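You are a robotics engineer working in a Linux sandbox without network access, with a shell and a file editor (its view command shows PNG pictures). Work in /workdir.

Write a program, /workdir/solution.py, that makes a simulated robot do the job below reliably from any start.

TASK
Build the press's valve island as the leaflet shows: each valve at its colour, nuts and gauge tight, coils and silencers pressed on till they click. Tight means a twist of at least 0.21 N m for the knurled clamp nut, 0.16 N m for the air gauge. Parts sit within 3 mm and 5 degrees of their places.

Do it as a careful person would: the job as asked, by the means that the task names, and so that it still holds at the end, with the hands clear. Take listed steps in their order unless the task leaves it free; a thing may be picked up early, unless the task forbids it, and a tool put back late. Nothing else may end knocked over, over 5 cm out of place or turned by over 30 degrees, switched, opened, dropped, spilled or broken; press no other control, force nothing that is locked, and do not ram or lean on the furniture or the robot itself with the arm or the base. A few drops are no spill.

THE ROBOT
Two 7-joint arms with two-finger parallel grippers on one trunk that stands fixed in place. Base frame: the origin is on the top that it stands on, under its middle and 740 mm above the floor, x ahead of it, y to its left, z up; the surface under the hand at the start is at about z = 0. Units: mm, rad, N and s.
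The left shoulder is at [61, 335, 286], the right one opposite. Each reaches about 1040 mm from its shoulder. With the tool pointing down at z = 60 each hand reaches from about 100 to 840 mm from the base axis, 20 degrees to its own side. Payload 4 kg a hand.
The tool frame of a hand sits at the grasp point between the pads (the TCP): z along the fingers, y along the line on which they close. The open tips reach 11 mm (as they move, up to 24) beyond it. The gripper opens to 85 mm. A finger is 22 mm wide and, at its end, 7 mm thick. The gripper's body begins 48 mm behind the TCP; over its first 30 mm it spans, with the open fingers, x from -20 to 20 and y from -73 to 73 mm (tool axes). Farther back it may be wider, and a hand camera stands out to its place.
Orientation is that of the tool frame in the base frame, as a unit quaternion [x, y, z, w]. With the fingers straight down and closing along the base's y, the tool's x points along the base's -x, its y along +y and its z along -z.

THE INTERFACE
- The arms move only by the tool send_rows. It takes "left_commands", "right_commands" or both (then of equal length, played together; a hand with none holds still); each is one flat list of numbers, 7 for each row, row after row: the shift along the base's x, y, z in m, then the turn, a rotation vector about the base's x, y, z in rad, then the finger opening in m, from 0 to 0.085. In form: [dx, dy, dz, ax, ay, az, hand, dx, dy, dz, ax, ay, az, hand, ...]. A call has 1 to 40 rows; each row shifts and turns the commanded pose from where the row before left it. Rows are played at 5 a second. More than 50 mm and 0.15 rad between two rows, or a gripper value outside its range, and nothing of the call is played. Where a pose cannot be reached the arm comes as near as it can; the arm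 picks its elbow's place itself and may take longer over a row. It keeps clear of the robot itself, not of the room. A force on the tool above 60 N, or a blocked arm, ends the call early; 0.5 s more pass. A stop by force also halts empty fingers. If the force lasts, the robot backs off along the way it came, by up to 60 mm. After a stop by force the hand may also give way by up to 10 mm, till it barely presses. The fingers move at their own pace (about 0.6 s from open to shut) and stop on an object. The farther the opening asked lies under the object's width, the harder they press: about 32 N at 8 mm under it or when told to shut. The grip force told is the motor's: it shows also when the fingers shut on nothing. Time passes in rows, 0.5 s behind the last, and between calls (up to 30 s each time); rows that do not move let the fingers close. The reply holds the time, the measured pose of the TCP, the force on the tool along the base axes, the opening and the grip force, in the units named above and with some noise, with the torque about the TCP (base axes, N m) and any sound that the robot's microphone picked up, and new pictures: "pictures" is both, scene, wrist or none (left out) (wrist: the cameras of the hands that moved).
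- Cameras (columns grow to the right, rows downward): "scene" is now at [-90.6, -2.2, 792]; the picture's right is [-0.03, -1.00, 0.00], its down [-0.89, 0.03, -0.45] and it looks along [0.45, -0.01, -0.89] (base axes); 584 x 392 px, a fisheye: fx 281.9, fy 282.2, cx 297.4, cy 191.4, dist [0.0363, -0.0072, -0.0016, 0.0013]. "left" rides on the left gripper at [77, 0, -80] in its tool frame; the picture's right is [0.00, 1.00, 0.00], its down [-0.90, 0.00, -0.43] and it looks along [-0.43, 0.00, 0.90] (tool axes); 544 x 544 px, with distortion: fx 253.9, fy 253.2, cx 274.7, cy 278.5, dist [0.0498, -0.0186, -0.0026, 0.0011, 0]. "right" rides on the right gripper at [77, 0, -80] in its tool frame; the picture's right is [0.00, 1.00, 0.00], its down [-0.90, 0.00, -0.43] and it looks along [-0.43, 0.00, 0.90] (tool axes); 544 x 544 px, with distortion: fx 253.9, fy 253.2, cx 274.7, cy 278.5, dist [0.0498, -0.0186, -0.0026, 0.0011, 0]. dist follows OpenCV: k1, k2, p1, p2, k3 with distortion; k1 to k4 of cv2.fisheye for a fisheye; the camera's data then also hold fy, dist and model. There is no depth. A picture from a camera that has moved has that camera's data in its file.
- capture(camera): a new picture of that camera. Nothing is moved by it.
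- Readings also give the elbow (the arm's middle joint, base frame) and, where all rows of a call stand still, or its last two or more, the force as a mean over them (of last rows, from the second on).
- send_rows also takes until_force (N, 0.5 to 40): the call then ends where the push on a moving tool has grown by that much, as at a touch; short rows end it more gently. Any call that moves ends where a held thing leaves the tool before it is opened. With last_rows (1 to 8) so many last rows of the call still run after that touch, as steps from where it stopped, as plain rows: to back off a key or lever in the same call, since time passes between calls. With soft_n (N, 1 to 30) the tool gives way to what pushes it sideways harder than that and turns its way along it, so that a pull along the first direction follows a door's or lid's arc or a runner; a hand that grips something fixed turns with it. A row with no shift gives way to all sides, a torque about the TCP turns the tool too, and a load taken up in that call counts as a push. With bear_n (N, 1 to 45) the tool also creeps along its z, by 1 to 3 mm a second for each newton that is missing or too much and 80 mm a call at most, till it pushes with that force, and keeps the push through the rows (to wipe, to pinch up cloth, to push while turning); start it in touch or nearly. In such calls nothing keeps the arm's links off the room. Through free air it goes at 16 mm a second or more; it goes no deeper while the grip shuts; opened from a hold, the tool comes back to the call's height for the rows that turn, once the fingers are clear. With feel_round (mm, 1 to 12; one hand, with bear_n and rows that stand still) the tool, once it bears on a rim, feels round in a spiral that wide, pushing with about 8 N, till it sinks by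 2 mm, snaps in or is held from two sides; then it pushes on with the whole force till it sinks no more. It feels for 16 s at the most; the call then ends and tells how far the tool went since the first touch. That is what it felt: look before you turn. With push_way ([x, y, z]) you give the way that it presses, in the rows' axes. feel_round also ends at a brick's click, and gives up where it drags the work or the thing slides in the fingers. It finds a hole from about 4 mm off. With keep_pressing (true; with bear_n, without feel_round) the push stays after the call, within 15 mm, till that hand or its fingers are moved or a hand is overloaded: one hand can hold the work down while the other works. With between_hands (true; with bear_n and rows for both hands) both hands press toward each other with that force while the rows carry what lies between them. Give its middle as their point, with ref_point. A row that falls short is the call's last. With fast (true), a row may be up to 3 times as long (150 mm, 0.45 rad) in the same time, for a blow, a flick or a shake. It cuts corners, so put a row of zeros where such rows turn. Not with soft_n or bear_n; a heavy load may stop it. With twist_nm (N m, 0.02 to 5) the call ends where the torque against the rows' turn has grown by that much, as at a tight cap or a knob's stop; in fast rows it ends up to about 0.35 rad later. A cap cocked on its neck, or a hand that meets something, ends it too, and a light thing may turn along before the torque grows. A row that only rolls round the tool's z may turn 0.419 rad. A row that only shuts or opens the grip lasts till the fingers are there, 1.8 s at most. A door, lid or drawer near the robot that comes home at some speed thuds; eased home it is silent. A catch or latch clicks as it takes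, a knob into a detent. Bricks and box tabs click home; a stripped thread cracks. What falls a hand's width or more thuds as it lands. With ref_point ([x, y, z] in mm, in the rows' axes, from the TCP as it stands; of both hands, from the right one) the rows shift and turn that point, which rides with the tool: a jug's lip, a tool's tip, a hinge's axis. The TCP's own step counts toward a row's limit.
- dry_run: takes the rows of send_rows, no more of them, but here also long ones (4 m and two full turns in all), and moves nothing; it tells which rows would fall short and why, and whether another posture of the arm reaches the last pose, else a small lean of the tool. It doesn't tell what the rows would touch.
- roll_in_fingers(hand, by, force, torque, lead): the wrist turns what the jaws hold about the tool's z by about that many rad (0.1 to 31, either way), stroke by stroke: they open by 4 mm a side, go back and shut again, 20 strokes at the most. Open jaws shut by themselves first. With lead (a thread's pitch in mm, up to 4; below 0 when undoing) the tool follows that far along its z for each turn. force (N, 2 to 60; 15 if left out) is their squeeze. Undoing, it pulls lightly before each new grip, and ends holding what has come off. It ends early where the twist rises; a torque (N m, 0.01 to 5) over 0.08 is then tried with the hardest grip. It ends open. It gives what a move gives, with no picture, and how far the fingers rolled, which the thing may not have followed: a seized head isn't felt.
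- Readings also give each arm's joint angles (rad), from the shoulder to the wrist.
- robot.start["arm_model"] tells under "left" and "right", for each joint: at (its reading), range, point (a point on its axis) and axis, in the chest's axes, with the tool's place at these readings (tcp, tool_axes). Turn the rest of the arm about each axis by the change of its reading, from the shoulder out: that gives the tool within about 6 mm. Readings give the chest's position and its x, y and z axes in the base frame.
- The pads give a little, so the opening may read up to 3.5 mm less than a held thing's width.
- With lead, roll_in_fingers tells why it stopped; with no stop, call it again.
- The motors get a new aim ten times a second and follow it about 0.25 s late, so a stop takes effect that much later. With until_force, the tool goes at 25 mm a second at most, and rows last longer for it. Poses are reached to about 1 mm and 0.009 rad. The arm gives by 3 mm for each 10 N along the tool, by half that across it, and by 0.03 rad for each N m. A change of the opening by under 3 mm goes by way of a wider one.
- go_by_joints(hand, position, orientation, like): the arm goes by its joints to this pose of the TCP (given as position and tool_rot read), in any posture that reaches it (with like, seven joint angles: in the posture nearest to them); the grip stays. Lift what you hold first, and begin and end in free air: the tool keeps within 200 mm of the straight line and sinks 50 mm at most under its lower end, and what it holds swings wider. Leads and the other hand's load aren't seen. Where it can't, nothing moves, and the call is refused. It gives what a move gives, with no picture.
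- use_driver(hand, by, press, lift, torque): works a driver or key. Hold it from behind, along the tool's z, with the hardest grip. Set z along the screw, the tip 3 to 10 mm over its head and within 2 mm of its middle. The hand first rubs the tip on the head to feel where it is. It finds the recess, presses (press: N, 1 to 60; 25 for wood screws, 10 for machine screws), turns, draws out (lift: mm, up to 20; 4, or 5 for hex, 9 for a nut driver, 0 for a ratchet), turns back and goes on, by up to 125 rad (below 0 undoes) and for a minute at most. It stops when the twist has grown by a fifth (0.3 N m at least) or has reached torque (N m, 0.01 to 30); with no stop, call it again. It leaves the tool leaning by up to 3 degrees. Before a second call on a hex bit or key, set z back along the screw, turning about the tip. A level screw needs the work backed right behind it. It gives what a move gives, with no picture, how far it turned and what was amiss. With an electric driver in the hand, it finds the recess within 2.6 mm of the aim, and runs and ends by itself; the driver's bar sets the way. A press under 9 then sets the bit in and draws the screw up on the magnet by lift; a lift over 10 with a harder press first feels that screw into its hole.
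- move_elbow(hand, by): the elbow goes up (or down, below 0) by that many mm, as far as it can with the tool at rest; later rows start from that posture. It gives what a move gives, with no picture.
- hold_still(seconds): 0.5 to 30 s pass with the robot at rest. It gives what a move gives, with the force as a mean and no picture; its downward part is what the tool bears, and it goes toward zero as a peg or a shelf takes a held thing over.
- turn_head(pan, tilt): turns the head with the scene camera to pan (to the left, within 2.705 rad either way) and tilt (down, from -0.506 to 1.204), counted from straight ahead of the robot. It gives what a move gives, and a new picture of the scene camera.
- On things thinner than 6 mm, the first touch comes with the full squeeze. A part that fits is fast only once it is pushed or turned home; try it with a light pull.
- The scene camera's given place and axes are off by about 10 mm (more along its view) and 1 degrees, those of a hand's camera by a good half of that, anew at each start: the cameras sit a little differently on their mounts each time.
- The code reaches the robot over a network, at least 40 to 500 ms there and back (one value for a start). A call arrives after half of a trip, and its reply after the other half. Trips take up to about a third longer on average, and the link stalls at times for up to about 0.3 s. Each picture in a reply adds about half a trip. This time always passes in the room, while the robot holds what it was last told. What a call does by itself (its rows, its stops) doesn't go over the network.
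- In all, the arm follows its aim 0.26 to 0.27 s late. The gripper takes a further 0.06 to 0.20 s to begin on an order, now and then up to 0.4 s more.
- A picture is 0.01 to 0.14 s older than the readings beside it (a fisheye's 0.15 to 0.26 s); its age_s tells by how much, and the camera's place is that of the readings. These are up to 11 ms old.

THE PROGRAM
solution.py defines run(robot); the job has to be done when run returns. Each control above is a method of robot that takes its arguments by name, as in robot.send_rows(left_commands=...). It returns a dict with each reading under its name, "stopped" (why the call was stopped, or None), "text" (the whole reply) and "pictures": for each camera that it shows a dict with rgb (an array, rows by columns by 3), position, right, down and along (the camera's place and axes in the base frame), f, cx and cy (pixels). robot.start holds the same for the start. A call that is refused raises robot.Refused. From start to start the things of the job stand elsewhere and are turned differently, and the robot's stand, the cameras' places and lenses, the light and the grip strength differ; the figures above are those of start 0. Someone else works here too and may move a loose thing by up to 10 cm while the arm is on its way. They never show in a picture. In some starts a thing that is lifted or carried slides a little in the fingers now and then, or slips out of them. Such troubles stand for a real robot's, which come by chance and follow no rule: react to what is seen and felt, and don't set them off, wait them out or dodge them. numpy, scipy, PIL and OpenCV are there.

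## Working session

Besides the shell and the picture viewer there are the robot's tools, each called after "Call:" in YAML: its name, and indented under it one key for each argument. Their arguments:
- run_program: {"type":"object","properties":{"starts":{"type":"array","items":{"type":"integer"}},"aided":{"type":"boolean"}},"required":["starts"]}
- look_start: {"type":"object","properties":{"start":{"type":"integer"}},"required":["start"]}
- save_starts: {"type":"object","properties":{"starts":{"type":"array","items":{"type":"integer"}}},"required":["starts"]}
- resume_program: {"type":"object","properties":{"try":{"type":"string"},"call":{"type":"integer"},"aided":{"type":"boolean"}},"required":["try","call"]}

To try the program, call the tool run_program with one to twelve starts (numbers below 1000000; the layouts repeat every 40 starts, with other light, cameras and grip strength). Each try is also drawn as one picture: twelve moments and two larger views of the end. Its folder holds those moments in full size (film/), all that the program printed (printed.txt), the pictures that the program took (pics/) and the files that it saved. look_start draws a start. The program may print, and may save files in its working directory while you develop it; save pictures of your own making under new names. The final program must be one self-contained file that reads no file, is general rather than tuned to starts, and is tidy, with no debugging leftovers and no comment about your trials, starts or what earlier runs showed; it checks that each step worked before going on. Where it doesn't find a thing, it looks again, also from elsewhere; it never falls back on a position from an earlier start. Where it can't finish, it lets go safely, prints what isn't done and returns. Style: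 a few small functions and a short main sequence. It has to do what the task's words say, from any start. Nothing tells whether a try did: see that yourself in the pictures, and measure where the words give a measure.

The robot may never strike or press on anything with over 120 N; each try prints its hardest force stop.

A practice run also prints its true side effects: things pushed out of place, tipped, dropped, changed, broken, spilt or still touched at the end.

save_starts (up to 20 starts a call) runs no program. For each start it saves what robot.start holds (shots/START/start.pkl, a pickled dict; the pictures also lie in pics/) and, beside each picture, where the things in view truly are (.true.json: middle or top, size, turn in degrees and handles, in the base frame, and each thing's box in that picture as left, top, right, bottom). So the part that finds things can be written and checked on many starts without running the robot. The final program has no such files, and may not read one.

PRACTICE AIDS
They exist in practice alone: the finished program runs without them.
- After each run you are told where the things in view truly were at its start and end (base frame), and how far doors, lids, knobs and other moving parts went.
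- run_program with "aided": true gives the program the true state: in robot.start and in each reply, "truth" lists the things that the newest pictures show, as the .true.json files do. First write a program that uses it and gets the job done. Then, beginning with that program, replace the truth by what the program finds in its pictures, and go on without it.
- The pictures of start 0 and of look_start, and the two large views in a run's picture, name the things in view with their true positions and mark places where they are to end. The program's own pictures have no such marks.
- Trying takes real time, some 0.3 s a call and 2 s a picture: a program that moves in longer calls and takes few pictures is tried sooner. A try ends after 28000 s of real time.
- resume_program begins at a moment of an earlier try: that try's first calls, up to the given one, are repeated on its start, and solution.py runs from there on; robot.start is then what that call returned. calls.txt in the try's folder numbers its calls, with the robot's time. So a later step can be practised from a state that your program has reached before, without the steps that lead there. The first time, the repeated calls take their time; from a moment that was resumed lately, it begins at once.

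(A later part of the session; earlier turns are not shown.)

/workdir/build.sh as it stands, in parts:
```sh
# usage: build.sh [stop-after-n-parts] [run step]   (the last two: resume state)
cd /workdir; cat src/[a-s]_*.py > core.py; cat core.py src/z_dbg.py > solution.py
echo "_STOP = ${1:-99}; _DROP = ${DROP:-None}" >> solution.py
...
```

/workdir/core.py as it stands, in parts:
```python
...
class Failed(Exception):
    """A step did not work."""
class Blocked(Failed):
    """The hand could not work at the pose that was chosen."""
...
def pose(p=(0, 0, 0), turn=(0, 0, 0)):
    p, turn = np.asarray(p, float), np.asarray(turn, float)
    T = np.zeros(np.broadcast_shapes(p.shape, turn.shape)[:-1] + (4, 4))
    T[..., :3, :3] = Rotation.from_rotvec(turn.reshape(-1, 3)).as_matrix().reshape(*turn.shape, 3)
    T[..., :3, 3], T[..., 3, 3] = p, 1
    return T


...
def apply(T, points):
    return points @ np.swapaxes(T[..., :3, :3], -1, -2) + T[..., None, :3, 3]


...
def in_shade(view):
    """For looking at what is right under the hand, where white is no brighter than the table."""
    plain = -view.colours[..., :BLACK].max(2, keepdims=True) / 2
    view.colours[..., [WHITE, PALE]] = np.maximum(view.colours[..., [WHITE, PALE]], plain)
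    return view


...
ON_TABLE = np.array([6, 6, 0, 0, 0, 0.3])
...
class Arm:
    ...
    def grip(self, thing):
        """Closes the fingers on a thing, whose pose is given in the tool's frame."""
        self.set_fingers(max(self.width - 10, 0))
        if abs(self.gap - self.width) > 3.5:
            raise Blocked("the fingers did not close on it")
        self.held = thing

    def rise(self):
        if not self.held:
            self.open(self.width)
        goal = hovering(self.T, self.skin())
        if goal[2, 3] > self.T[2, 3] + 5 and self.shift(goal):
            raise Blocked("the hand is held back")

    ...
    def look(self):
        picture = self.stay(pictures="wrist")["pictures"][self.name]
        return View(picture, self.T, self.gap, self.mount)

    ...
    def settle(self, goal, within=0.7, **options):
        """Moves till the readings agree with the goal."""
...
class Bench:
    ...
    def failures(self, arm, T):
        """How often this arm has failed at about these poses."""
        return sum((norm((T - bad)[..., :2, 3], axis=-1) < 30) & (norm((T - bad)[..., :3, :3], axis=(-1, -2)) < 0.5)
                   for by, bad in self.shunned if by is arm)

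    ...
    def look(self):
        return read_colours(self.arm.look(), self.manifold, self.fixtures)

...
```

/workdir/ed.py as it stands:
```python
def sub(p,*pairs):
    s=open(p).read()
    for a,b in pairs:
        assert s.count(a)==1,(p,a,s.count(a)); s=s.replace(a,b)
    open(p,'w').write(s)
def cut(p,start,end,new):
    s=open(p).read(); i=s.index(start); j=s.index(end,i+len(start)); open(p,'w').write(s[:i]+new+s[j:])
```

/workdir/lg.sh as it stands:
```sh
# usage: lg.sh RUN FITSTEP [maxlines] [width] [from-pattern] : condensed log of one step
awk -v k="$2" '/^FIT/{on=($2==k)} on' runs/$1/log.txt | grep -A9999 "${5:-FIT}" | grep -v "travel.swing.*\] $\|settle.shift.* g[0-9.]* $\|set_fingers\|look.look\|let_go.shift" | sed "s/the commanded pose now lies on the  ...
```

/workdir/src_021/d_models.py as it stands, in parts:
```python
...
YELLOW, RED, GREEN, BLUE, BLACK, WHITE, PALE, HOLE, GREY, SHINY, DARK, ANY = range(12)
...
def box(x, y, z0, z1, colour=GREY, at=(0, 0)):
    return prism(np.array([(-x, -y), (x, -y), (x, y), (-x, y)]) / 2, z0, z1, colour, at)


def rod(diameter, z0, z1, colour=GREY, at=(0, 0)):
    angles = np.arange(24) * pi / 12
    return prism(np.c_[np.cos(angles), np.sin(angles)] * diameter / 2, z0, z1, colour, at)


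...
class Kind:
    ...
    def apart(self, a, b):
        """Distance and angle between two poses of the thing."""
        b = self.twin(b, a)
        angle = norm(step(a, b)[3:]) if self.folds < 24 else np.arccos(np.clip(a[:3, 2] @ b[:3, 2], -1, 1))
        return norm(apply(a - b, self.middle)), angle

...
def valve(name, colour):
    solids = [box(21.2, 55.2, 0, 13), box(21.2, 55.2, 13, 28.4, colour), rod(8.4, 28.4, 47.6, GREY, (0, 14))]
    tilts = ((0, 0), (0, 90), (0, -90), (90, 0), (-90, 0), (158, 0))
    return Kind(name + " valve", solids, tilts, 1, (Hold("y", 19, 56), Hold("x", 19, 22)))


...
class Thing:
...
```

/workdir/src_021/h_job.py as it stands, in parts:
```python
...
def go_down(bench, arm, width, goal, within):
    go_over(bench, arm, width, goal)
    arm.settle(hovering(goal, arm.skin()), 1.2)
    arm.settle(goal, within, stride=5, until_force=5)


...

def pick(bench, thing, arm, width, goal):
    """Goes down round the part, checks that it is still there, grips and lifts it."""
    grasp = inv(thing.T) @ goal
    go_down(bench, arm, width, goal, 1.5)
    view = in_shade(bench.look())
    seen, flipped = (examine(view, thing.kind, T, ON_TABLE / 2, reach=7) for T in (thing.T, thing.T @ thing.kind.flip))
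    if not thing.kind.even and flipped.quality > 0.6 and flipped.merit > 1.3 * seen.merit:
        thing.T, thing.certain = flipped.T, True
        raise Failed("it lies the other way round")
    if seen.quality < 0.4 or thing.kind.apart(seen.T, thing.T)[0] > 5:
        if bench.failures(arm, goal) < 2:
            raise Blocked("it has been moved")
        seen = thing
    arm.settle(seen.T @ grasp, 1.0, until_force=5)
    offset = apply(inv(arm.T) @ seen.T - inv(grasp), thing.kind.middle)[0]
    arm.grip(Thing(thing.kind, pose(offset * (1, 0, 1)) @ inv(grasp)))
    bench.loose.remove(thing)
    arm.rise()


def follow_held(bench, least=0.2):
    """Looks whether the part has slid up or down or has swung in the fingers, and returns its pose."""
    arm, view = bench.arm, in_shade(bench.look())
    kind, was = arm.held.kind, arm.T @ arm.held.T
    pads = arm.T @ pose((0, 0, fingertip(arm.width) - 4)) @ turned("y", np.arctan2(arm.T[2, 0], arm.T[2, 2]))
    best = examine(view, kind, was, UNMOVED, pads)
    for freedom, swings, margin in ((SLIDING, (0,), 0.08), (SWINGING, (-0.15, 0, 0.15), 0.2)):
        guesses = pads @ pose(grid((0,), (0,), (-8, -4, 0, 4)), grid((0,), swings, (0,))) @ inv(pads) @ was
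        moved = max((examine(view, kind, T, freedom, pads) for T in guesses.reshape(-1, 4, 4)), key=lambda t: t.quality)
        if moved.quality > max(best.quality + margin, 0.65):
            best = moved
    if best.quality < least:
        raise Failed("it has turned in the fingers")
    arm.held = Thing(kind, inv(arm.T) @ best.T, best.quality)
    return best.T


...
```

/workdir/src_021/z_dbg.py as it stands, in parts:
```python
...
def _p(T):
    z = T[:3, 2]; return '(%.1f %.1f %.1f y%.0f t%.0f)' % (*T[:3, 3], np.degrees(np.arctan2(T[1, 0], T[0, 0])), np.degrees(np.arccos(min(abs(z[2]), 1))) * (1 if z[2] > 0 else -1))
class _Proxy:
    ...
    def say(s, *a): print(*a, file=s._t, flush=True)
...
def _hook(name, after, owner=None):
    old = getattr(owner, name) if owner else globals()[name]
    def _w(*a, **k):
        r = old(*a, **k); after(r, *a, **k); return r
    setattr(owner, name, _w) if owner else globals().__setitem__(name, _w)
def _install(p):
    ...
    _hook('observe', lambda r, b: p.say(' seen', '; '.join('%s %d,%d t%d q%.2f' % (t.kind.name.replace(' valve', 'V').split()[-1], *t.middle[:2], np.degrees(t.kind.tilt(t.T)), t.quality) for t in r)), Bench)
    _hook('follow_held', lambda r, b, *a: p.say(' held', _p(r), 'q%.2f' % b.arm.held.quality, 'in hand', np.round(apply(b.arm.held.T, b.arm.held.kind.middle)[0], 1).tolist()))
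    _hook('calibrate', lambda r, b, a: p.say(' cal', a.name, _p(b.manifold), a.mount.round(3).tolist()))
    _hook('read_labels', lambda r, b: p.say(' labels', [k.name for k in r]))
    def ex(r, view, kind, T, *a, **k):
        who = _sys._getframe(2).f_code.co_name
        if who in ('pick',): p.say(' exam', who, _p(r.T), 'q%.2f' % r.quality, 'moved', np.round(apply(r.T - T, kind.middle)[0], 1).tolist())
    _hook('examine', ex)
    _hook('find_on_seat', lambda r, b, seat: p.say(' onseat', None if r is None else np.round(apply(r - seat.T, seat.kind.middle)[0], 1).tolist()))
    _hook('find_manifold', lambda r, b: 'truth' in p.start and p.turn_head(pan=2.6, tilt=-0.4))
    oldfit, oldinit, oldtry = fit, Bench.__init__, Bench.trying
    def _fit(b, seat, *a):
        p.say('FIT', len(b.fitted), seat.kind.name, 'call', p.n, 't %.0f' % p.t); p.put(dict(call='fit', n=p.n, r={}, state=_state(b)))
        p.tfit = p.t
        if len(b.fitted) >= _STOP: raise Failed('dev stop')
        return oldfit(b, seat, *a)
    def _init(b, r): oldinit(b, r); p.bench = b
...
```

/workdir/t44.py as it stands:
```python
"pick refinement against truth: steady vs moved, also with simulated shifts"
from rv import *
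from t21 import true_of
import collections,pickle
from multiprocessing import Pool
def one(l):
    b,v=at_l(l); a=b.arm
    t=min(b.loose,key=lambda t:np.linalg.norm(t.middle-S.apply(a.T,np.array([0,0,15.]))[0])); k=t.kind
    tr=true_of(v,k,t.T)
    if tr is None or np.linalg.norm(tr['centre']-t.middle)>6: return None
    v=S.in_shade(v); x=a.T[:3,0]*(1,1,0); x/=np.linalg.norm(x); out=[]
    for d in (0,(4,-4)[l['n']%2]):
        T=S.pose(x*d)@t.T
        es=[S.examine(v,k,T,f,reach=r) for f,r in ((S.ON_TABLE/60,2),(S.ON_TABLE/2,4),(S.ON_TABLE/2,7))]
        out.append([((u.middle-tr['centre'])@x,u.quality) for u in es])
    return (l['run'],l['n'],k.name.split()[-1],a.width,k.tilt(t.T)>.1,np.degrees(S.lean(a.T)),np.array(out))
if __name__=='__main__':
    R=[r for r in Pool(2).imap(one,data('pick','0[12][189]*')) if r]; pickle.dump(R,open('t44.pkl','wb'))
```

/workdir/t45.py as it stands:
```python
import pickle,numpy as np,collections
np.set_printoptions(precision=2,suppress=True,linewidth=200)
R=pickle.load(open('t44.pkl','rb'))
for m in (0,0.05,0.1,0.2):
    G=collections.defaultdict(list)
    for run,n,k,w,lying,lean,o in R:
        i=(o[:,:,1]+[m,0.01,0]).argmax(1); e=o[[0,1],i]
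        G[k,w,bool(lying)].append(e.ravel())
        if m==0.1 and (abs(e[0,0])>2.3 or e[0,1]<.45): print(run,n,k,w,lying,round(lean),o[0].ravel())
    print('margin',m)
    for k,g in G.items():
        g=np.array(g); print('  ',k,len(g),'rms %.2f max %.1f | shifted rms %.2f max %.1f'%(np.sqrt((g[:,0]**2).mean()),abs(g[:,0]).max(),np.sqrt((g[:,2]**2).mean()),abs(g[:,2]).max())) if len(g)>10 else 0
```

```bash
cd /workdir && python3 - <<'E'
from ed import *
sub('src/d_models.py',("box(21.2, 55.2, 0, 13), box(21.2, 55.2, 13, 28.4, colour), rod(8.4, 28.4, 47.6, GREY, (0, 14))","box(21.2, 55.2, 0, 11), box(21.2, 55.2, 11, 28, colour), rod(8.4, 28, 47.6, GREY, (0, 14))"))
cut('src/h_job.py','def pick(','def follow_held','''def look_closely(bench, thing):
    """The part as it shows between the open fingers; it must not lie the other way round."""
    check = partial(examine, in_shade(bench.look()), thing.kind)
    seen = check(thing.T, ON_TABLE / 60, reach=2)
    moved = max((check(thing.T, ON_TABLE / 2, reach=reach) for reach in (4, 7)), key=lambda other: other.quality)
    flipped = check(thing.T @ thing.kind.flip, ON_TABLE / 2, reach=7)
    if not thing.kind.even and flipped.quality > 0.6 and flipped.merit > 1.3 * max(seen.merit, moved.merit):
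        thing.T, thing.certain = flipped.T, True
        raise Failed("it lies the other way round")
    return moved if moved.quality > seen.quality + 0.1 else seen


def pick(bench, thing, arm, width, goal):
    """Goes down round the part, checks that it is still there, grips and lifts it."""
    grasp = inv(thing.T) @ goal
    go_down(bench, arm, width, goal, 1.5)
    seen = look_closely(bench, thing)
    if seen.quality < 0.4 or thing.kind.apart(seen.T, thing.T)[0] > 5:
        if bench.failures(arm, goal) < 2:
            raise Blocked("it has been moved")
        seen = thing
    arm.settle(seen.T @ grasp, 1.0, until_force=5)
    offset = apply(inv(arm.T) @ seen.T - inv(grasp), thing.kind.middle)[0]
    arm.grip(Thing(thing.kind, pose(offset * (1, 0, 1)) @ inv(grasp)))
    bench.loose.remove(thing)
    arm.rise()


''')
cut('src/z_dbg.py',"    def ex(r, view","    _hook('find_on_seat'","""    _hook('look_closely', lambda r, b, t: p.say(' exam', _p(r.T), 'q%.2f' % r.quality, 'moved', np.round(r.middle - t.middle, 1).tolist()))
""")
E
sh build.sh; python3 t44.py; python3 t45.py | sed -n '/margin 0.05/,/margin 0.2/p' | tail -26; python3 t31.py valve | cut -c1-150 | tail -22
```

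```text
   ('valve', 56, False) 121 rms 0.48 max 1.3 | shifted rms 0.61 max 3.8
   ('valve', 56, True) 13 rms 1.12 max 1.6 | shifted rms 1.93 max 5.6
   ('bar', 18, False) 30 rms 0.39 max 1.2 | shifted rms 1.28 max 5.2
   ('nut', 28, False) 63 rms 0.43 max 1.0 | shifted rms 0.76 max 4.1
   ('coil', 22, False) 112 rms 0.43 max 1.4 | shifted rms 0.46 max 1.5
   ('silencer', 16, False) 44 rms 0.88 max 3.4 | shifted rms 1.35 max 6.0
   ('plate', 22, False) 39 rms 0.58 max 1.4 | shifted rms 0.58 max 1.4
   ('gauge', 40, True) 24 rms 1.60 max 7.6 | shifted rms 2.53 max 7.7
019_start19 96 gauge 40 True 45 [0.04 0.18 1.08 0.18 1.14 0.18]
019_start20 281 valve 56 True 30 [-1.37  0.   -0.64  0.   -0.65  0.  ]
021_start29 486 silencer 16 False 0 [-0.26  0.17 -2.65  0.3  -2.62  0.29]
021_start29 502 silencer 16 False 0 [ 0.57  0.32 -3.06  0.57 -2.63  0.25]
021_start29 511 silencer 16 False 0 [-1.19  0.24 -3.46  0.39 -3.37  0.41]
margin 0.1
   ('gauge', 40, False) 30 rms 0.38 max 0.8 | shifted rms 0.44 max 1.0
   ('plate', 56, False) 196 rms 0.42 max 1.9 | shifted rms 0.45 max 1.9
   ('valve', 22, False) 16 rms 0.73 max 2.1 | shifted rms 3.10 max 6.9
   ('valve', 56, False) 121 rms 0.48 max 1.3 | shifted rms 0.61 max 3.8
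   ('valve', 56, True) 13 rms 1.16 max 1.7 | shifted rms 2.30 max 5.6
   ('bar', 18, False) 30 rms 0.35 max 1.2 | shifted rms 1.43 max 5.2
   ('nut', 28, False) 63 rms 0.43 max 1.0 | shifted rms 0.76 max 4.1
   ('coil', 22, False) 112 rms 0.42 max 1.0 | shifted rms 0.46 max 1.5
   ('silencer', 16, False) 44 rms 0.86 max 3.4 | shifted rms 1.33 max 5.1
   ('plate', 22, False) 39 rms 0.52 max 1.1 | shifted rms 0.58 max 1.4
   ('gauge', 40, True) 24 rms 0.45 max 1.0 | shifted rms 1.97 max 4.0
margin 0.2
019_start29 342 valve w22 l30 true [-2.8 -0.   0.6] 90 prior tilt 90 q0.73 est [-1.7  0.2 -2.9] 0 q0.85
021_start12 179 valve w56 l0 true [-1.3  0.1 -0.6] 0 prior tilt 0 q0.16 est [-2.  -0.  -0.8] 10 q0.89
021_start13 259 valve w22 l15 true [-1.2 -0.5 -0. ] 0 prior tilt 0 q0.63 est [-0.4  0.  -1.1] 0 q0.86
021_start13 310 valve w56 l0 true [-0.8 -0.2 -0. ] 0 prior tilt 0 q0.64 est [-0.1  0.  -1.1] 0 q0.91
021_start19 183 valve w56 l15 true [-2.4 -0.2  0. ] 0 prior tilt 0 q0.37 est [-0.4 -0.  -1.1] 0 q0.90
021_start19 223 valve w56 l15 true [-2.   0.1  3.4] 2 prior tilt 0 q0.61 est [ 0.4 -0.   1.6] 0 q0.85
021_start19 249 valve w56 l15 true [-1.8  0.   3. ] 0 prior tilt 0 q0.67 est [-0.9 -0.   1.8] 5 q0.91
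021_start20 220 valve w56 l0 true [-1.4  0.5 -0.5] 0 prior tilt 0 q0.39 est [-0.4 -0.  -0.3] 0 q0.82
021_start23 190 valve w56 l0 true [-1.2  0.1 -0. ] 0 prior tilt 0 q0.54 est [-0.1  0.  -1.4] 0 q0.89
021_start25 222 valve w56 l0 true [-1.7  0.6 -0. ] 0 prior tilt 0 q0.52 est [-0.1  0.  -1. ] 0 q0.87
021_start25 240 valve w56 l0 true [-2.  -0.5 -0.2] 0 prior tilt 0 q0.49 est [-2.8  0.   0.1] 15 q0.90
021_start26 175 valve w22 l0 true [ 6.  -0.6 -0.1] 0 prior tilt 0 q0.61 est [-0.1 -0.  -0.1] 0 q0.61
021_start26 216 valve w22 l0 true [ 6.3 -0.6 -0.3] 0 prior tilt 0 q0.55 est [0.1 0.  0. ] 0 q0.56
021_start26 254 valve w56 l0 true [-0.6  0.2  4.5] 1 prior tilt 0 q0.16 est [-0.1 -0.   3.9] 0 q0.88
021_start27 240 valve w56 l45 true [-3.3 -0.2  4.3] 0 prior tilt 0 q0.91 est [-0.2 -0.  -0.1] 0 q0.93
021_start27 285 valve w56 l0 true [-0.  -0.1 -0.1] 0 prior tilt 0 q0.56 est [-0.2  0.  -0.2] 0 q0.92
021_start28 203 valve w22 l0 true [-0.2  0.1  3.9] 1 prior tilt 0 q0.45 est [-0.  -0.   4.2] 0 q0.85
021_start28 257 valve w56 l0 true [-2.2  0.1 -0.3] 0 prior tilt 0 q0.19 est [-0.1  0.  -2.1] 0 q0.95
021_start29 197 valve w56 l0 true [-1.6 -0.1  0.3] 0 prior tilt 0 q0.47 est [-0.1  0.  -1.6] 0 q0.90
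021_start29 216 valve w56 l0 true [-1.2  0.1 -0.4] 1 prior tilt 0 q0.38 est [-0.1  0.  -1.5] 0 q0.88
021_start6 219 valve w56 l0 true [-0.8 -0.6 -1.1] 1 prior tilt 0 q0.23 est [-0.  -0.  -1.8] 0 q0.91
152 [0.08, 0.27, 0.72]
```

```bash
cd /workdir && sh lg.sh 021_start20 11 200 170 | grep -v "^ seen\|rise.shift\|go_down\|^ plan" | tail -42
```

```text
FIT 11 clamp nut call 317 t 1119
TROUBLE Failed no hand can get there
 held (428.5 -141.8 139.6 y-0 t-0) q0.99 in hand [5.1, -0.0, 22.1]
   #331 1170s r set_down.shift n14 until=3 (549.4 -441.3 22.3 y90 t-60) F[0, -1, 0] g27.7 
 held (261.3 50.0 132.2 y-90 t0) q0.38 in hand [-6.1, -0.0, 21.8]
   #351 1233s r push_home.shift n13 until=4 (261.1 69.5 109.7 y90 t-45) F[1, -1, 0] g27.3 TOUCH
 held (261.0 49.7 91.7 y-90 t0) q0.24 in hand [-6.1, -0.0, 21.8]
 onseat [0.0, 0.1, 7.6]
TROUBLE Failed it does not sit right
   #367 1296s r screw_home.screw n0 by=10.0  (261.0 49.7 117.5 y-33 t-1) F[0, 0, 0] g41.5 ['fingers rolled: 10.001', 'strokes: 4']
   #368 1342s r screw_home.screw n0 by=10.0  (261.0 49.8 115.9 y-66 t-1) F[0, 0, 0] g41.5 ['fingers rolled: 10.001', 'strokes: 5']
   #370 1389s r screw_home.screw n0 by=10.0  (261.1 50.4 114.7 y-99 t-1) F[1, 1, 0] g41.5 ['fingers rolled: 10.001', 'strokes: 4']
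   #372 1438s r screw_home.screw n0 by=10.0  (261.0 49.7 112.7 y-132 t-0) F[0, 0, 0] g41.0 ['fingers rolled: 10.001', 'strokes: 4']
   #373 1460s r screw_home.screw n0 by=10.0  (261.0 49.7 112.4 y30 t-0) F[0, 0, 0] g43.1  torque asked for['fingers rolled: 0.297', 'strokes: 2']
 onseat [-0.0, 0.1, -0.2]
```

```bash
cd /workdir && grep -h -B3 -A3 "REFUSED" runs/021_start12/log.txt runs/021_start29/log.txt | cut -c1-190 | head -50; grep -c REFUSED runs/021*/log.txt | tr '\n' ' '
```

```text
 plan throttle plate (117.5 259.9 0.1 y-5 t0) q1.00 right w 56 (122.1 259.4 30.7 y-5 t-30)
   #120 487s r open.set_fingers n3  (103.6 178.7 145.8 y74 t-15) F[-1, 0, 0] g66.5 
   #121 491s r travel.swing n0  (140.9 190.8 223.0 y-1 t-21) F[0, 0, -1] g66.5 q[1.2, 0.6, -0.0, 1.3, -0.4, 1.3, -1.1] 
   REFUSED go_by_joints it found no way there; nothing moved [122.0, 259.0, 148.0] [1.2, 0.9, -0.0, 1.1, -0.5, 1.3, -1.1]
   #122 492s r swing.swing n0  (131.4 227.2 186.8 y-3 t-26) F[0, 1, 0] g66.5 q[1.2, 0.8, -0.0, 1.2, -0.4, 1.3, -1.1] 
   REFUSED go_by_joints it found no way there; nothing moved [122.0, 259.0, 148.0] [1.2, 0.9, -0.0, 1.1, -0.5, 1.3, -1.1]
   #123 493s r swing.swing n0  (127.0 243.7 167.5 y-4 t-28) F[0, 0, 0] g66.5 q[1.2, 0.8, -0.0, 1.1, -0.5, 1.3, -1.1] 
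   REFUSED go_by_joints it found no way there; nothing moved [122.0, 259.0, 148.0] [1.2, 0.9, -0.0, 1.1, -0.5, 1.3, -1.1]
TROUBLE Blocked the robot refused: it found no way there; nothing moved
 plan throttle plate (117.5 259.9 0.1 y-5 t0) q1.00 right w 56 (124.0 259.2 24.2 y175 t-45)
   #124 496s r open.set_fingers n3  (127.3 243.6 167.9 y-4 t-28) F[0, 0, 0] g85.2 
--
   #133 524s r settle.shift n1 until=5 (124.2 259.2 23.9 y175 t-45) F[0, -1, 1] g66.2 
   #134 525s r grip.set_fingers n3  (124.2 259.2 23.9 y175 t-45) F[0, 0, 0] g56.1 
   #135 527s r rise.shift n5  (124.3 259.3 148.1 y175 t-45) F[-1, 0, -1] g56.1 
   REFUSED go_by_joints it found no way there; nothing moved [259.0, -71.0, 199.0] [1.1, 0.5, -0.0, 1.7, 0.2, 1.5, -2.8]
   #136 536s r swing.swing n0  (180.7 91.5 151.8 y40 t-29) F[-1, 0, 0] g56.1 q[1.1, 0.8, -0.0, 1.4, -0.2, 1.5, -0.3] 
   #137 544s r swing.swing n0  (259.7 -71.0 199.3 y-94 t-32) F[0, 0, 0] g56.1 q[1.1, 0.5, 0.0, 1.7, 0.2, 1.5, -2.8] 
   #138 545s r travel.swing n0  (275.2 -103.6 148.3 y-90 t-45) F[0, 0, 0] g56.1 q[1.1, 0.7, 0.0, 1.7, 0.3, 1.5, -2.8] 
--
   #359 1438s l open.set_fingers n3  (214.1 -325.4 140.3 y135 t-0) F[-1, -1, 1] g32.5 
   #360 1441s l travel.swing n0  (137.8 -1.1 340.2 y135 t-0) F[0, 0, 0] g32.5 q[1.2, 0.1, -0.1, 1.7, 0.0, 1.4, 2.6] 
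   #361 1448s l travel.swing n0  (124.0 -4.6 339.5 y-105 t-0) F[0, 1, -1] g32.5 q[1.3, 0.1, -0.1, 1.7, 0.0, 1.4, 0.4] 
   REFUSED go_by_joints it found no way there; nothing moved [177.0, -288.0, 150.0] [1.4, 0.9, 0.0, 1.0, 0.0, 1.3, 0.4]
   #362 1450s l swing.swing n0  (153.4 -163.5 275.3 y-105 t-0) F[0, 1, -1] g32.5 q[1.4, 0.5, -0.0, 1.3, 0.0, 1.3, 0.4] 
   REFUSED go_by_joints it found no way there; nothing moved [177.0, -288.0, 150.0] [1.4, 0.9, 0.0, 1.0, 0.0, 1.3, 0.4]
   #363 1451s l swing.swing n0  (166.8 -231.4 219.7 y-105 t-0) F[0, 0, 0] g32.5 q[1.4, 0.7, 0.0, 1.1, -0.0, 1.3, 0.5] 
   REFUSED go_by_joints it found no way there; nothing moved [177.0, -288.0, 150.0] [1.4, 0.9, 0.0, 1.0, 0.0, 1.3, 0.4]
TROUBLE Blocked the robot refused: it found no way there; nothing moved
 plan coil (177.5 -288.3 0.0 y0 t0) q1.00 left w 22 (177.5 -288.3 36.8 y-30 t-0)
   #364 1458s l travel.swing n0  (177.1 -288.2 149.6 y-30 t-0) F[-1, 0, 0] g32.5 q[1.4, 0.9, 0.0, 1.0, -0.0, 1.3, -0.8] 
runs/021_start1/log.txt:1 runs/021_start12/log.txt:4 runs/021_start13/log.txt:0 runs/021_start19/log.txt:0 runs/021_start20/log.txt:0 runs/021_start23/log.txt:0 runs/021_start25/log.txt:0 runs/021_start26/log.txt:0 runs/021_start27/log.txt:2 runs/021_start28/log.txt:0 runs/021_start29/log.txt:3 runs/021_start6/log.txt:0 
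```

```bash
cd /workdir && ls && wc -l src/*.py && cat build.sh && ls runs | tail -20
```

```text
ba.py
ba2.py
brief.sh
build.sh
cal13.pkl
cal_left.pkl
cal_right.pkl
core.py
dev.py
ds
ed.py
lg.sh
lib0.py
lib1.py
lst.py
mk.py
mont.py
o1.txt
o2.txt
old_t_cal.py
pics
pv.py
rect.py
runs
rv.py
shots
sim.py
sim2.py
solution.py
src
src_016
src_018
src_019
src_021
start0
t1.py
t10.py
t11.py
t12.py
t13.py
t14.py
t15.py
t16.py
t17.py
t18.py
t19.py
t2.py
t20.py
t21.py
t22.py
t23.py
t24.py
t25.py
t26.py
t27.py
t28.py
t29.py
t3.py
t30.py
t31.py
t32.py
t33.py
t34.py
t35.py
t36.py
t37.py
t38.py
t39.py
t4.py
t40.py
t41.py
t42.py
t43.py
t44.pkl
t44.py
t45.py
t46.py
t47.py
t5.py
t6.py
t7.py
t8.py
t9.py
tr.py
views0.pkl
   68 src/a_geom.py
   59 src/b_view.py
   76 src/c_cal.py
  217 src/d_models.py
  277 src/e_see.py
  193 src/f_arm.py
  175 src/g_bench.py
  447 src/h_job.py
   93 src/z_dbg.py
 1605 total
# usage: build.sh [stop-after-n-parts] [run step]   (the last two: resume state)
cd /workdir; cat src/[a-s]_*.py > core.py; cat core.py src/z_dbg.py > solution.py
echo "_STOP = ${1:-99}; _DROP = ${DROP:-None}" >> solution.py
if [ -n "$2" ]; then python3 - "$2" "$3" >> solution.py <<'P'
import sys,pickle,base64
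from dev import read
l=[l for l in read(sys.argv[1]) if l['call']=='fit' and len(l['state']['fitted'])==int(sys.argv[2])][0]
print('_RESUME = _pickle.loads(_b64.b64decode(%r))'%base64.b64encode(pickle.dumps(dict(l['state'],n=l['n'])))); print('resume at call',l['n'],file=sys.stderr)
P
else echo "_RESUME = None" >> solution.py; fi
020_start20
020_start23
020_start25
020_start26
020_start27
020_start28
020_start29
020_start6
021_start1
021_start12
021_start13
021_start19
021_start20
021_start23
021_start25
021_start26
021_start27
021_start28
021_start29
021_start6
```

```bash
cd /workdir && cat src/h_job.py
```

```text
# ---------------------------------------------------------------- getting one's bearings

SIGHTS = [(300, (-0.15, 0), None), (200, (-0.3, 0.4), (0, 1)), (200, (0.1, -0.2), (1, 0)),
          (280, (-0.3, -0.5), (0, -1)), (200, (-0.3, 0.1), (-1, 0))]
LOOKOUTS = level_grid((-290, -120, 120, 350), (-600, -360, -120, 120, 360, 600), 0).reshape(-1, 3)


def find_manifold(bench):
    """Clears the head camera's view and finds the manifold and the leaflet roughly."""
    for arm in bench.arms:
        arm.settle(raised(arm.T, max(0, 330 - arm.T[2, 3])), 30)
        arm.swing(*arm.joints(np.array([arm.T, arm.parking])))
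    for pan, tilt in ((0, 1.15), (0.25, 1.0), (-0.25, 1.0), (0, 0.85)):
        view = View(bench.robot.turn_head(pan=pan, tilt=tilt)["pictures"]["scene"])
        manifold = locate_manifold(view)
        leaflet = None if manifold is None else locate_leaflet(view, manifold)
        if leaflet is not None:
            bench.manifold, bench.leaflet = manifold, pose(-manifold[:3, 3]) @ leaflet
            return
    raise Failed("the manifold and its leaflet are not to be seen")


def calibrate(bench, arm):
    """Measures the manifold's pose and how this hand's camera is mounted, from several sides."""
    sightings = []
    for distance, ray, side in 2 * SIGHTS:
        with bench.trying():
            bench.aim_camera(apply(bench.manifold, np.array([0, 0, TOP]))[0], distance, ray, side, arm)
            sightings += see_ports(arm.look(), bench.manifold, 18 if sightings else 50)
        if sightings:
            bench.manifold, arm.mount, misfit = adjust(sightings, bench.manifold)
            if len(sightings) >= len(SIGHTS) and misfit < 0.6:
                return
    raise Failed(f"the {arm.name} camera does not show the manifold clearly")


def read_labels(bench):
    """The valves in the order of the colour labels on the manifold's front."""
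    labels = apply(bench.manifold, grid((-44.5,), STATIONS, (18, 20, 22))[0])
    for side in ((-1, 0), (-0.8, 0.6), (-0.8, -0.6)):
        with bench.trying():
            bench.aim_camera(labels.mean((0, 1)), 200, (-0.5, 0), side)
            view = bench.look()
            scores = view.sample(view.colours, labels).mean(1)
            order = max(permutations(VALVES), key=lambda order: scores[range(4), order].sum())
            if scores[range(4), order].min() > 0:
                return [VALVES[colour] for colour in order]
    raise Failed("the colour labels cannot be read")


def search(bench, kind, wanted, near):
    """Looks near this point, and on over the bench till it knows enough parts; each time from another side."""
    bench.searches, bench.missing = bench.searches + 1, [kind]
    side = turned("z", 2.4 * bench.searches)[:3, 0]
    for place in [near, *sorted(apply(bench.manifold, LOOKOUTS) + 40 * side, key=lambda place: norm(place - near))]:
        with bench.trying():
            bench.aim_camera(place, 340, side=side[:2] / 4)
            doubtful = [thing for thing in bench.observe() if thing.quality < 0.7]
            if doubtful and len(bench.known(kind)) < wanted:
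                bench.aim_camera(max(doubtful, key=lambda thing: thing.gain).middle, 200)
                bench.observe()
        if len(bench.known(kind)) >= wanted:
            return


def survey(bench):
    """Looks over the bench around the manifold, from left to right."""
    places = apply(bench.manifold, level_grid((-120, 150), (360, 120, -120, -360), 0))
    for place in places.swapaxes(0, 1).reshape(-1, 3):
        with bench.trying():
            bench.aim_camera(place, 340)
            bench.observe()


# ---------------------------------------------------------------- taking a part and setting it down

SPOTS = level_grid(np.arange(130, 560, 30), np.arange(-420, 421, 35), 0).reshape(-1, 3)
UNMOVED, SLIDING, SWINGING = np.array([[0.05, 0.05, slide, 0, swing, 0.002]
                                       for slide, swing in ((0.05, 0.002), (3, 0.002), (3, 0.1))])


def go_over(bench, arm, width, goal):
    """Brings this arm's hand over a pose, open for a thing of this width."""
    bench.use(arm)
    arm.open(width)
    bench.travel(hovering(goal, arm.skin()))


def go_down(bench, arm, width, goal, within):
    go_over(bench, arm, width, goal)
    arm.settle(hovering(goal, arm.skin()), 1.2)
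    arm.settle(goal, within, stride=5, until_force=5)


def settings(kind, grasps, width):
    """The ways to set the part down at the origin: its poses, and for each grasp the hand's pose and the cost."""
    rests = (kind.ways[:, None] @ kind.twins).reshape(-1, 1, 4, 4)
    exact = rests @ grasps
    T = lifted(exact, hand_skin(width), 2)
    drop = (T - exact)[..., 2, 3]
    return rests, T, np.where(drop < 9, 12 * kind.tilt(rests) + awkwardness(T) + drop / 3, np.inf)


@cache
def setting_costs(kind, hold):
    return settings(kind, hold.grasps, hold.width)[2].min(0)


def next_grip(kind, rest):
    """The hand's pose and skin for the grip that is best for standing the part up from this rest."""
    options = []
    for hold in kind.holds:
        skin, T = hand_skin(hold.width), rest @ kind.twins[:, None] @ hold.grasps
        costs = awkwardness(T) + setting_costs(kind, hold) + hold.costs + 99 * (lifted(T, skin, 1.5) - T)[..., 2, 3]
        options.append((costs.min(), T.reshape(-1, 4, 4)[costs.argmin()], skin))
    return min(options, key=lambda option: option[0])[1:]


def choose_grasp(bench, seat):
    """The best part, arm, width and hand pose: for going straight to the seat, or else by way of the table.

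    Arm and pose are None where no hand can grip any of the parts."""
    options, kind, everything = [], seat.kind, bench.relief()
    in_the_way = [thing for thing in bench.known(kind) if bench.over_manifold(thing.middle)]
    reliefs = {thing: bench.relief(without=thing) for thing in in_the_way or bench.known(kind)}
    for hold in kind.holds:
        skin, grasps = hand_skin(hold.width), hold.grasps
        onward = np.minimum(bench.rate(seat.T @ kind.twins[:, None] @ grasps, skin, everything).min(1),
                            8 + setting_costs(kind, hold))
        for thing, relief in reliefs.items():
            T = thing.T @ kind.twins[:, None] @ grasps
            costs = bench.rate(T, skin, relief) + onward[:, None] + hold.costs + 3 * (1 - thing.quality)
            arm, *best = np.unravel_index(costs.argmin(), costs.shape)
            options.append((costs.min(), thing, bench.arms[arm], hold.width, T[*best]))
    if not options:
        raise Lost("there is none to be seen", bench.arm.T[:3, 3])
    cost, thing, arm, width, goal = min(options, key=lambda option: option[0])
    return (thing, arm, width, goal) if cost < np.inf else (thing, None, 0, None)


def nudge(bench, thing):
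    """Pushes a part a little way into the open with the fingertips."""
    skin, others, ways = hand_skin(0), bench.relief(without=thing), YAWS[:, :3, 0]
    corners, tips = apply(thing.T, thing.kind.corners), pose((0, 0, fingertip(0)))
    behind = thing.middle * (1, 1, 0) + ways * (ways @ (corners - thing.middle).T - 20).min(1, keepdims=True)
    T = lifted(pose(behind)[:, None] @ STANCES[::5] @ inv(tips), skin, corners[:, 2].min() + 3)
    costs = np.max([bench.rate(pose(ways * gone)[:, None] @ T, skin, others).min(0) for gone in (20, 40, 60)], 0)
    ends = thing.middle + 50 * ways
    costs += (norm(ends - (330, 0, 0), axis=1) / 40 - others.room(ends).clip(0, 40) / 8)[:, None]
    arm, goal = bench.easiest(T.reshape(-1, 4, 4), skin, bench.relief(), bench.arms, costs.ravel())
    way = ways[np.argmax(ways @ (thing.middle - (goal @ tips)[:3, 3]))]
    go_down(bench, arm, 0, goal, 1.5)
    bench.shunned.append((arm, goal))
    arm.shift(pose(60 * way) @ goal, 4, until_force=6)
    thing.quality = 0.4
    arm.shift(pose(-6 * way) @ arm.T)
    arm.rise()


def approach(bench, seat):
    """Brings a hand over a part that it has just seen from close by. Returns the part and the pose to grip it at."""
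    seen, sought = [], None
    for attempt in range(8):
        thing, arm, width, goal = choose_grasp(bench, seat)
        sure = thing in seen and norm(thing.middle - sought.middle) < 70
        if sure and arm:
            return thing, arm, width, goal
        if sure:
            nudge(bench, thing)
        if arm and lean(goal) < 0.3 and thing is not sought:
            go_over(bench, arm, width, goal)
        else:
            bench.aim_camera(thing.middle, 200, side=turned("z", 2.4 * attempt)[:2, 0] if attempt else None, arm=arm)
        seen, sought = bench.observe(), thing
    bench.loose = [other for other in bench.loose if other is not thing]
    raise Failed("it is not where it seemed to be")


def look_closely(bench, thing):
    """The part as it shows between the open fingers; it must not lie the other way round."""
    check = partial(examine, in_shade(bench.look()), thing.kind)
    seen = check(thing.T, ON_TABLE / 60, reach=2)
    moved = max((check(thing.T, ON_TABLE / 2, reach=reach) for reach in (4, 7)), key=lambda other: other.quality)
    flipped = check(thing.T @ thing.kind.flip, ON_TABLE / 2, reach=7)
    if not thing.kind.even and flipped.quality > 0.6 and flipped.merit > 1.3 * max(seen.merit, moved.merit):
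        thing.T, thing.certain = flipped.T, True
        raise Failed("it lies the other way round")
    return moved if moved.quality > seen.quality + 0.1 else seen


def pick(bench, thing, arm, width, goal):
    """Goes down round the part, checks that it is still there, grips and lifts it."""
    grasp = inv(thing.T) @ goal
    go_down(bench, arm, width, goal, 1.5)
    seen = look_closely(bench, thing)
    if seen.quality < 0.4 or thing.kind.apart(seen.T, thing.T)[0] > 5:
        if bench.failures(arm, goal) < 2:
            raise Blocked("it has been moved")
        seen = thing
    arm.settle(seen.T @ grasp, 1.0, until_force=5)
    offset = apply(inv(arm.T) @ seen.T - inv(grasp), thing.kind.middle)[0]
    arm.grip(Thing(thing.kind, pose(offset * (1, 0, 1)) @ inv(grasp)))
    bench.loose.remove(thing)
    arm.rise()


def follow_held(bench, least=0.2):
    """Looks whether the part has slid up or down or has swung in the fingers, and returns its pose."""
    arm, view = bench.arm, in_shade(bench.look())
    kind, was = arm.held.kind, arm.T @ arm.held.T
    pads = arm.T @ pose((0, 0, fingertip(arm.width) - 4)) @ turned("y", np.arctan2(arm.T[2, 0], arm.T[2, 2]))
    best = examine(view, kind, was, UNMOVED, pads)
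    for freedom, swings, margin in ((SLIDING, (0,), 0.08), (SWINGING, (-0.15, 0, 0.15), 0.2)):
        guesses = pads @ pose(grid((0,), (0,), (-8, -4, 0, 4)), grid((0,), swings, (0,))) @ inv(pads) @ was
        moved = max((examine(view, kind, T, freedom, pads) for T in guesses.reshape(-1, 4, 4)), key=lambda t: t.quality)
        if moved.quality > max(best.quality + margin, 0.65):
            best = moved
    if best.quality < least:
        raise Failed("it has turned in the fingers")
    arm.held = Thing(kind, inv(arm.T) @ best.T, best.quality)
    return best.T


def choose_spot(bench):
    """The hand's pose that puts the held part down as nearly upright as it can, with room for the next grip."""
    arm, kind, relief = bench.arm, bench.arm.held.kind, bench.relief()
    rests, T, costs = (values[:, 0] for values in settings(kind, inv(arm.held.T)[None], arm.width))
    arms_in_reach = sum(abs(norm((SPOTS - a.shoulder)[:, :2], axis=1) - 480) < 170 for a in bench.arms)
    merits = relief.room(SPOTS).clip(0, 110) / 25 + 1.5 * arms_in_reach
    spots, ways = np.argsort(-merits)[:100], np.argsort(costs)[:4]
    places = pose(SPOTS[spots] + (0, 0, 2))[:, None] @ YAWS[::2]
    later = [bench.rate(places @ grip, skin, relief).min(0) for grip, skin in (next_grip(kind, r) for r in rests[ways])]
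    costs = costs[ways] + np.dstack(later).clip(0, 8) * (kind.tilt(rests[ways]) > 1) - merits[spots, None, None]
    return bench.easiest((places[:, :, None] @ T[ways]).reshape(-1, 4, 4), arm.skin(), relief, [arm], costs.ravel())[1]


def set_down(bench):
    follow_held(bench, 0)
    arm, kind, goal = bench.arm, bench.arm.held.kind, choose_spot(bench)
    bench.travel(hovering(goal, arm.skin()))
    arm.settle(raised(goal, 10), 1.0, stride=5, until_force=5)
    arm.shift(raised(goal, -3), 1.0, until_force=3)
    bench.loose.append(Thing(kind, kind.rested(arm.T @ arm.held.T), 0.7))
    arm.let_go()
    bench.observe()


# ---------------------------------------------------------------- fitting a part

ON_SEAT = np.array([0.1, 0.1, 3, 0.004, 0.004, 0.004])


@dataclass(eq=False)
class Seat:
    """Where a part goes, and how it is fastened there.

    entry: the height above the seat at which the part meets its pin or hole; thread: the last part of that way, which
    it has to be screwed; slack: how much of that is left for later; started: it is on its thread already; heights:
    the range in which the camera sees it when it sits right."""
    kind: Kind
    T: np.ndarray
    entry: float
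    press: float = 0
    torque: float = 0
    lead: float = 0
    thread: float = 0
    slack: float = 0
    started: bool = False
    heights: tuple = (-3, 3)
    tries: int = 0

    def height(self, T):
        return apply(T - self.T, self.kind.middle)[0, 2]

    def bears(self, T, above=0.0, aside=2.0):
        """Whether a part at this pose is on the seat, or by up to so much above it."""
        miss = apply(T - self.T, self.kind.middle)[0]
        return (norm(miss[:2]) < aside and -4 < miss[2] < above + 2.5
                and self.kind.apart(self.T, T)[1] < aside * (0.015 if self.kind is BAR else 0.045))


def seats_on(manifold, valves):
    """The seats in the leaflet's order. The first nut is tightened last: alone it would lever the bar off."""
    def at(x, y, z):
        return manifold @ pose((x, y, z), (0, 0, -pi / 2))

    def nut(stud, heights=(-3, 2), **how):
        return Seat(NUT, at(*stud, 84), 12, torque=0.3, lead=1.25, thread=7.3, heights=heights, **how)

    return [Seat(GAUGE, at(*GAUGE_PORT, 36), 8, torque=0.22, lead=1.0, thread=3.2, heights=(-3, 2)),
            *(Seat(PLATE, at(0, y, 34), 21) for y in STATIONS),
            *(Seat(kind, at(0, y, 46), 9) for kind, y in zip(valves, STATIONS)),
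            Seat(BAR, at(-14, 0, 74), 22),
            nut(STUDS[0], slack=1.1, heights=(-0.7, 2.2)), nut(STUDS[1]), nut(STUDS[0], started=True),
            *(Seat(COIL, at(14, y, 74), 20, press=18, heights=(-3, 4.5)) for y in STATIONS),
            *(Seat(SILENCER, at(*fitting, 36.5), 13.5, press=18, heights=(-3, 4.5)) for fitting in FITTINGS)]


def line_up(bench, seat):
    """Brings the held part to just above its seat."""
    arm = bench.arm
    for _ in range(3):
        goals = seat.T @ seat.kind.twins @ inv(arm.held.T)
        goal = bench.easiest(goals, hand_skin(arm.width), bench.relief(), [arm])[1]
        bench.travel(hovering(goal, arm.skin()))
        if Seat(seat.kind, arm.T @ arm.held.T, 0).bears(follow_held(bench)):
            break
    goal = seat.kind.twin(seat.T, arm.T @ arm.held.T) @ inv(arm.held.T)
    arm.settle(hovering(goal, arm.skin()), 1.2)
    arm.settle(raised(goal, seat.entry + 5), 0.6, stride=5, until_force=5)


def push_home(bench, seat):
    """Lowers the part till it touches, feels for the way in, and presses. Tells whether it went all the way."""
    arm = bench.arm
    goal = seat.kind.twin(seat.T, arm.T @ arm.held.T) @ inv(arm.held.T)
    arm.shift(raised(goal, -2), 1.5, until_force=4)
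    clicked = arm.clicked
    if not clicked and (seat.press or arm.T[2, 3] > goal[2, 3] + seat.thread + 1.5):
        arm.stay(3, bear_n=seat.press or 8, feel_round=3, push_way=[0, 0, -1])
        clicked = arm.clicked
    return clicked or (seat.bears(follow_held(bench), seat.thread, 5) and (not seat.press or arm.tug()))


def insert(bench, seat):
    """Puts the held part on its seat and keeps hold of it."""
    for _ in range(3):
        line_up(bench, seat)
        if push_home(bench, seat):
            return
        bench.arm.rise()
    raise Failed("it does not go onto its seat")


def screw_home(bench, seat):
    """Screws the held part to its height, if the tool is along its axis. Tells whether that is done."""
    arm, height = bench.arm, seat.height(bench.arm.T @ bench.arm.held.T)
    if lean(arm.T) > 0.05 or norm((arm.T - seat.T)[:2, 3]) > 3:
        arm.let_go()
        return False
    screw = partial(arm.screw, seat.T[:2, 3], seat.lead, seat.torque)
    height = seat.thread if height > seat.thread - 1.5 else height
    seat.tries += 1
    if seat.tries % 3 == 0:
        screw(-seat.lead)
        height += seat.lead
    if seat.slack:
        return not screw(height - seat.slack)
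    return screw(max(height, 0), spare=3)


def regrip(bench, seat, T):
    """Grips a part that stands on its seat at this pose, with the tool along its axis."""
    hold = seat.kind.holds[0]
    skin, goals = hand_skin(hold.width), T @ seat.kind.twins[:, None] @ hold.grasps[hold.straight]
    costs = np.tile(hold.costs[hold.straight], len(goals))
    arm, goal = bench.easiest(goals.reshape(-1, 4, 4), skin, bench.relief(), bench.arms, costs)
    go_down(bench, arm, hold.width, goal, 0.7)
    arm.grip(Thing(seat.kind, inv(goal) @ T))


def find_on_seat(bench, seat):
    """Lets go and looks. Returns the part's pose if it stands on its seat or on the way down to it."""
    bench.arm.let_go()
    for side in (None, (-1, 0), (1, 0)):
        if side or lean(bench.arm.T) > 0.3 or norm((bench.arm.T - seat.T)[:2, 3]) > 20:
            bench.aim_camera(apply(seat.T, seat.kind.middle)[0], 150, (-0.45, 0), side)
        view = bench.look()
        seen = max((examine(view, seat.kind, raised(seat.T, z), ON_SEAT) for z in np.arange(0, seat.entry + 3, 4)),
                   key=lambda thing: thing.quality)
        if seen.quality > 0.5 and seat.bears(seen.T, seat.entry):
            return seen.T
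    return None


def fetch(bench, seat, wanted, thorough):
    """Picks up a part for this seat. Searches first if one is lost: till as many as wanted are known, or more."""
    bench.arm.rise()
    if bench.arm.held:
        set_down(bench)
    if thorough or bench.lost is not None or not bench.known(seat.kind):
        near, bench.lost = bench.arm.T[:3, 3] if bench.lost is None else bench.lost, None
        search(bench, seat.kind, wanted + thorough, near * (1, 1, 0))
    pick(bench, *approach(bench, seat))


def fit(bench, seat, wanted):
    """Fetches a part and fixes it on its seat, trying again when something goes wrong."""
    bench.fitted = [thing for thing in bench.fitted if not np.array_equal(thing.T, seat.T)]
    standing, bench.missing = seat.T if seat.started else None, []
    for attempt in range(20):
        done = at_seat = False
        with bench.trying():
            if standing is None:
                fetch(bench, seat, wanted, thorough=attempt % 7 == 6)
                at_seat = True
                insert(bench, seat)
            else:
                regrip(bench, seat, standing)
                standing, at_seat = None, True
                if not (seat.lead or push_home(bench, seat)):
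                    raise Failed("it is stuck on its way down")
            done = not seat.lead or screw_home(bench, seat)
        if at_seat and (done or not bench.arm.held) and bench.over_manifold(bench.arm.T[:3, 3], 40):
            with bench.trying():
                standing = find_on_seat(bench, seat)
                if done and standing is not None and seat.heights[0] < seat.height(standing) < seat.heights[1]:
                    return bench.fitted.append(Thing(seat.kind, seat.T))
                raise Failed("it does not sit right")
    raise Failed(f"the {seat.kind.name}: {bench.trouble}")


def get_ready(bench):
    """Finds the manifold, the cameras' mounts and the parts. Returns the seats to be filled."""
    find_manifold(bench)
    for arm in bench.arms[::-1]:
        calibrate(bench, arm)
    seats = seats_on(bench.manifold, read_labels(bench))
    survey(bench)
    return seats


def stand_back(bench):
    """Puts down what is still held and takes the hand away."""
    for _ in range(3):
        with bench.trying():
            bench.arm.rise()
            if bench.arm.held:
                set_down(bench)
    with bench.trying():
        if bench.manifold is not None:
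            bench.travel(bench.arm.parking)


def run(robot):
    bench, seats = Bench(robot), None
    try:
        seats = get_ready(bench)
        while seats:
            fit(bench, seats[0], sum(seat.kind is seats[0].kind and not seat.started for seat in seats))
            seats.pop(0)
        print("The valve island is built.")
    except Failed as why:
        print(f"Stopped: {why}. Not fitted:", ", ".join(seat.kind.name for seat in seats) if seats else "every part")
    stand_back(bench)
```

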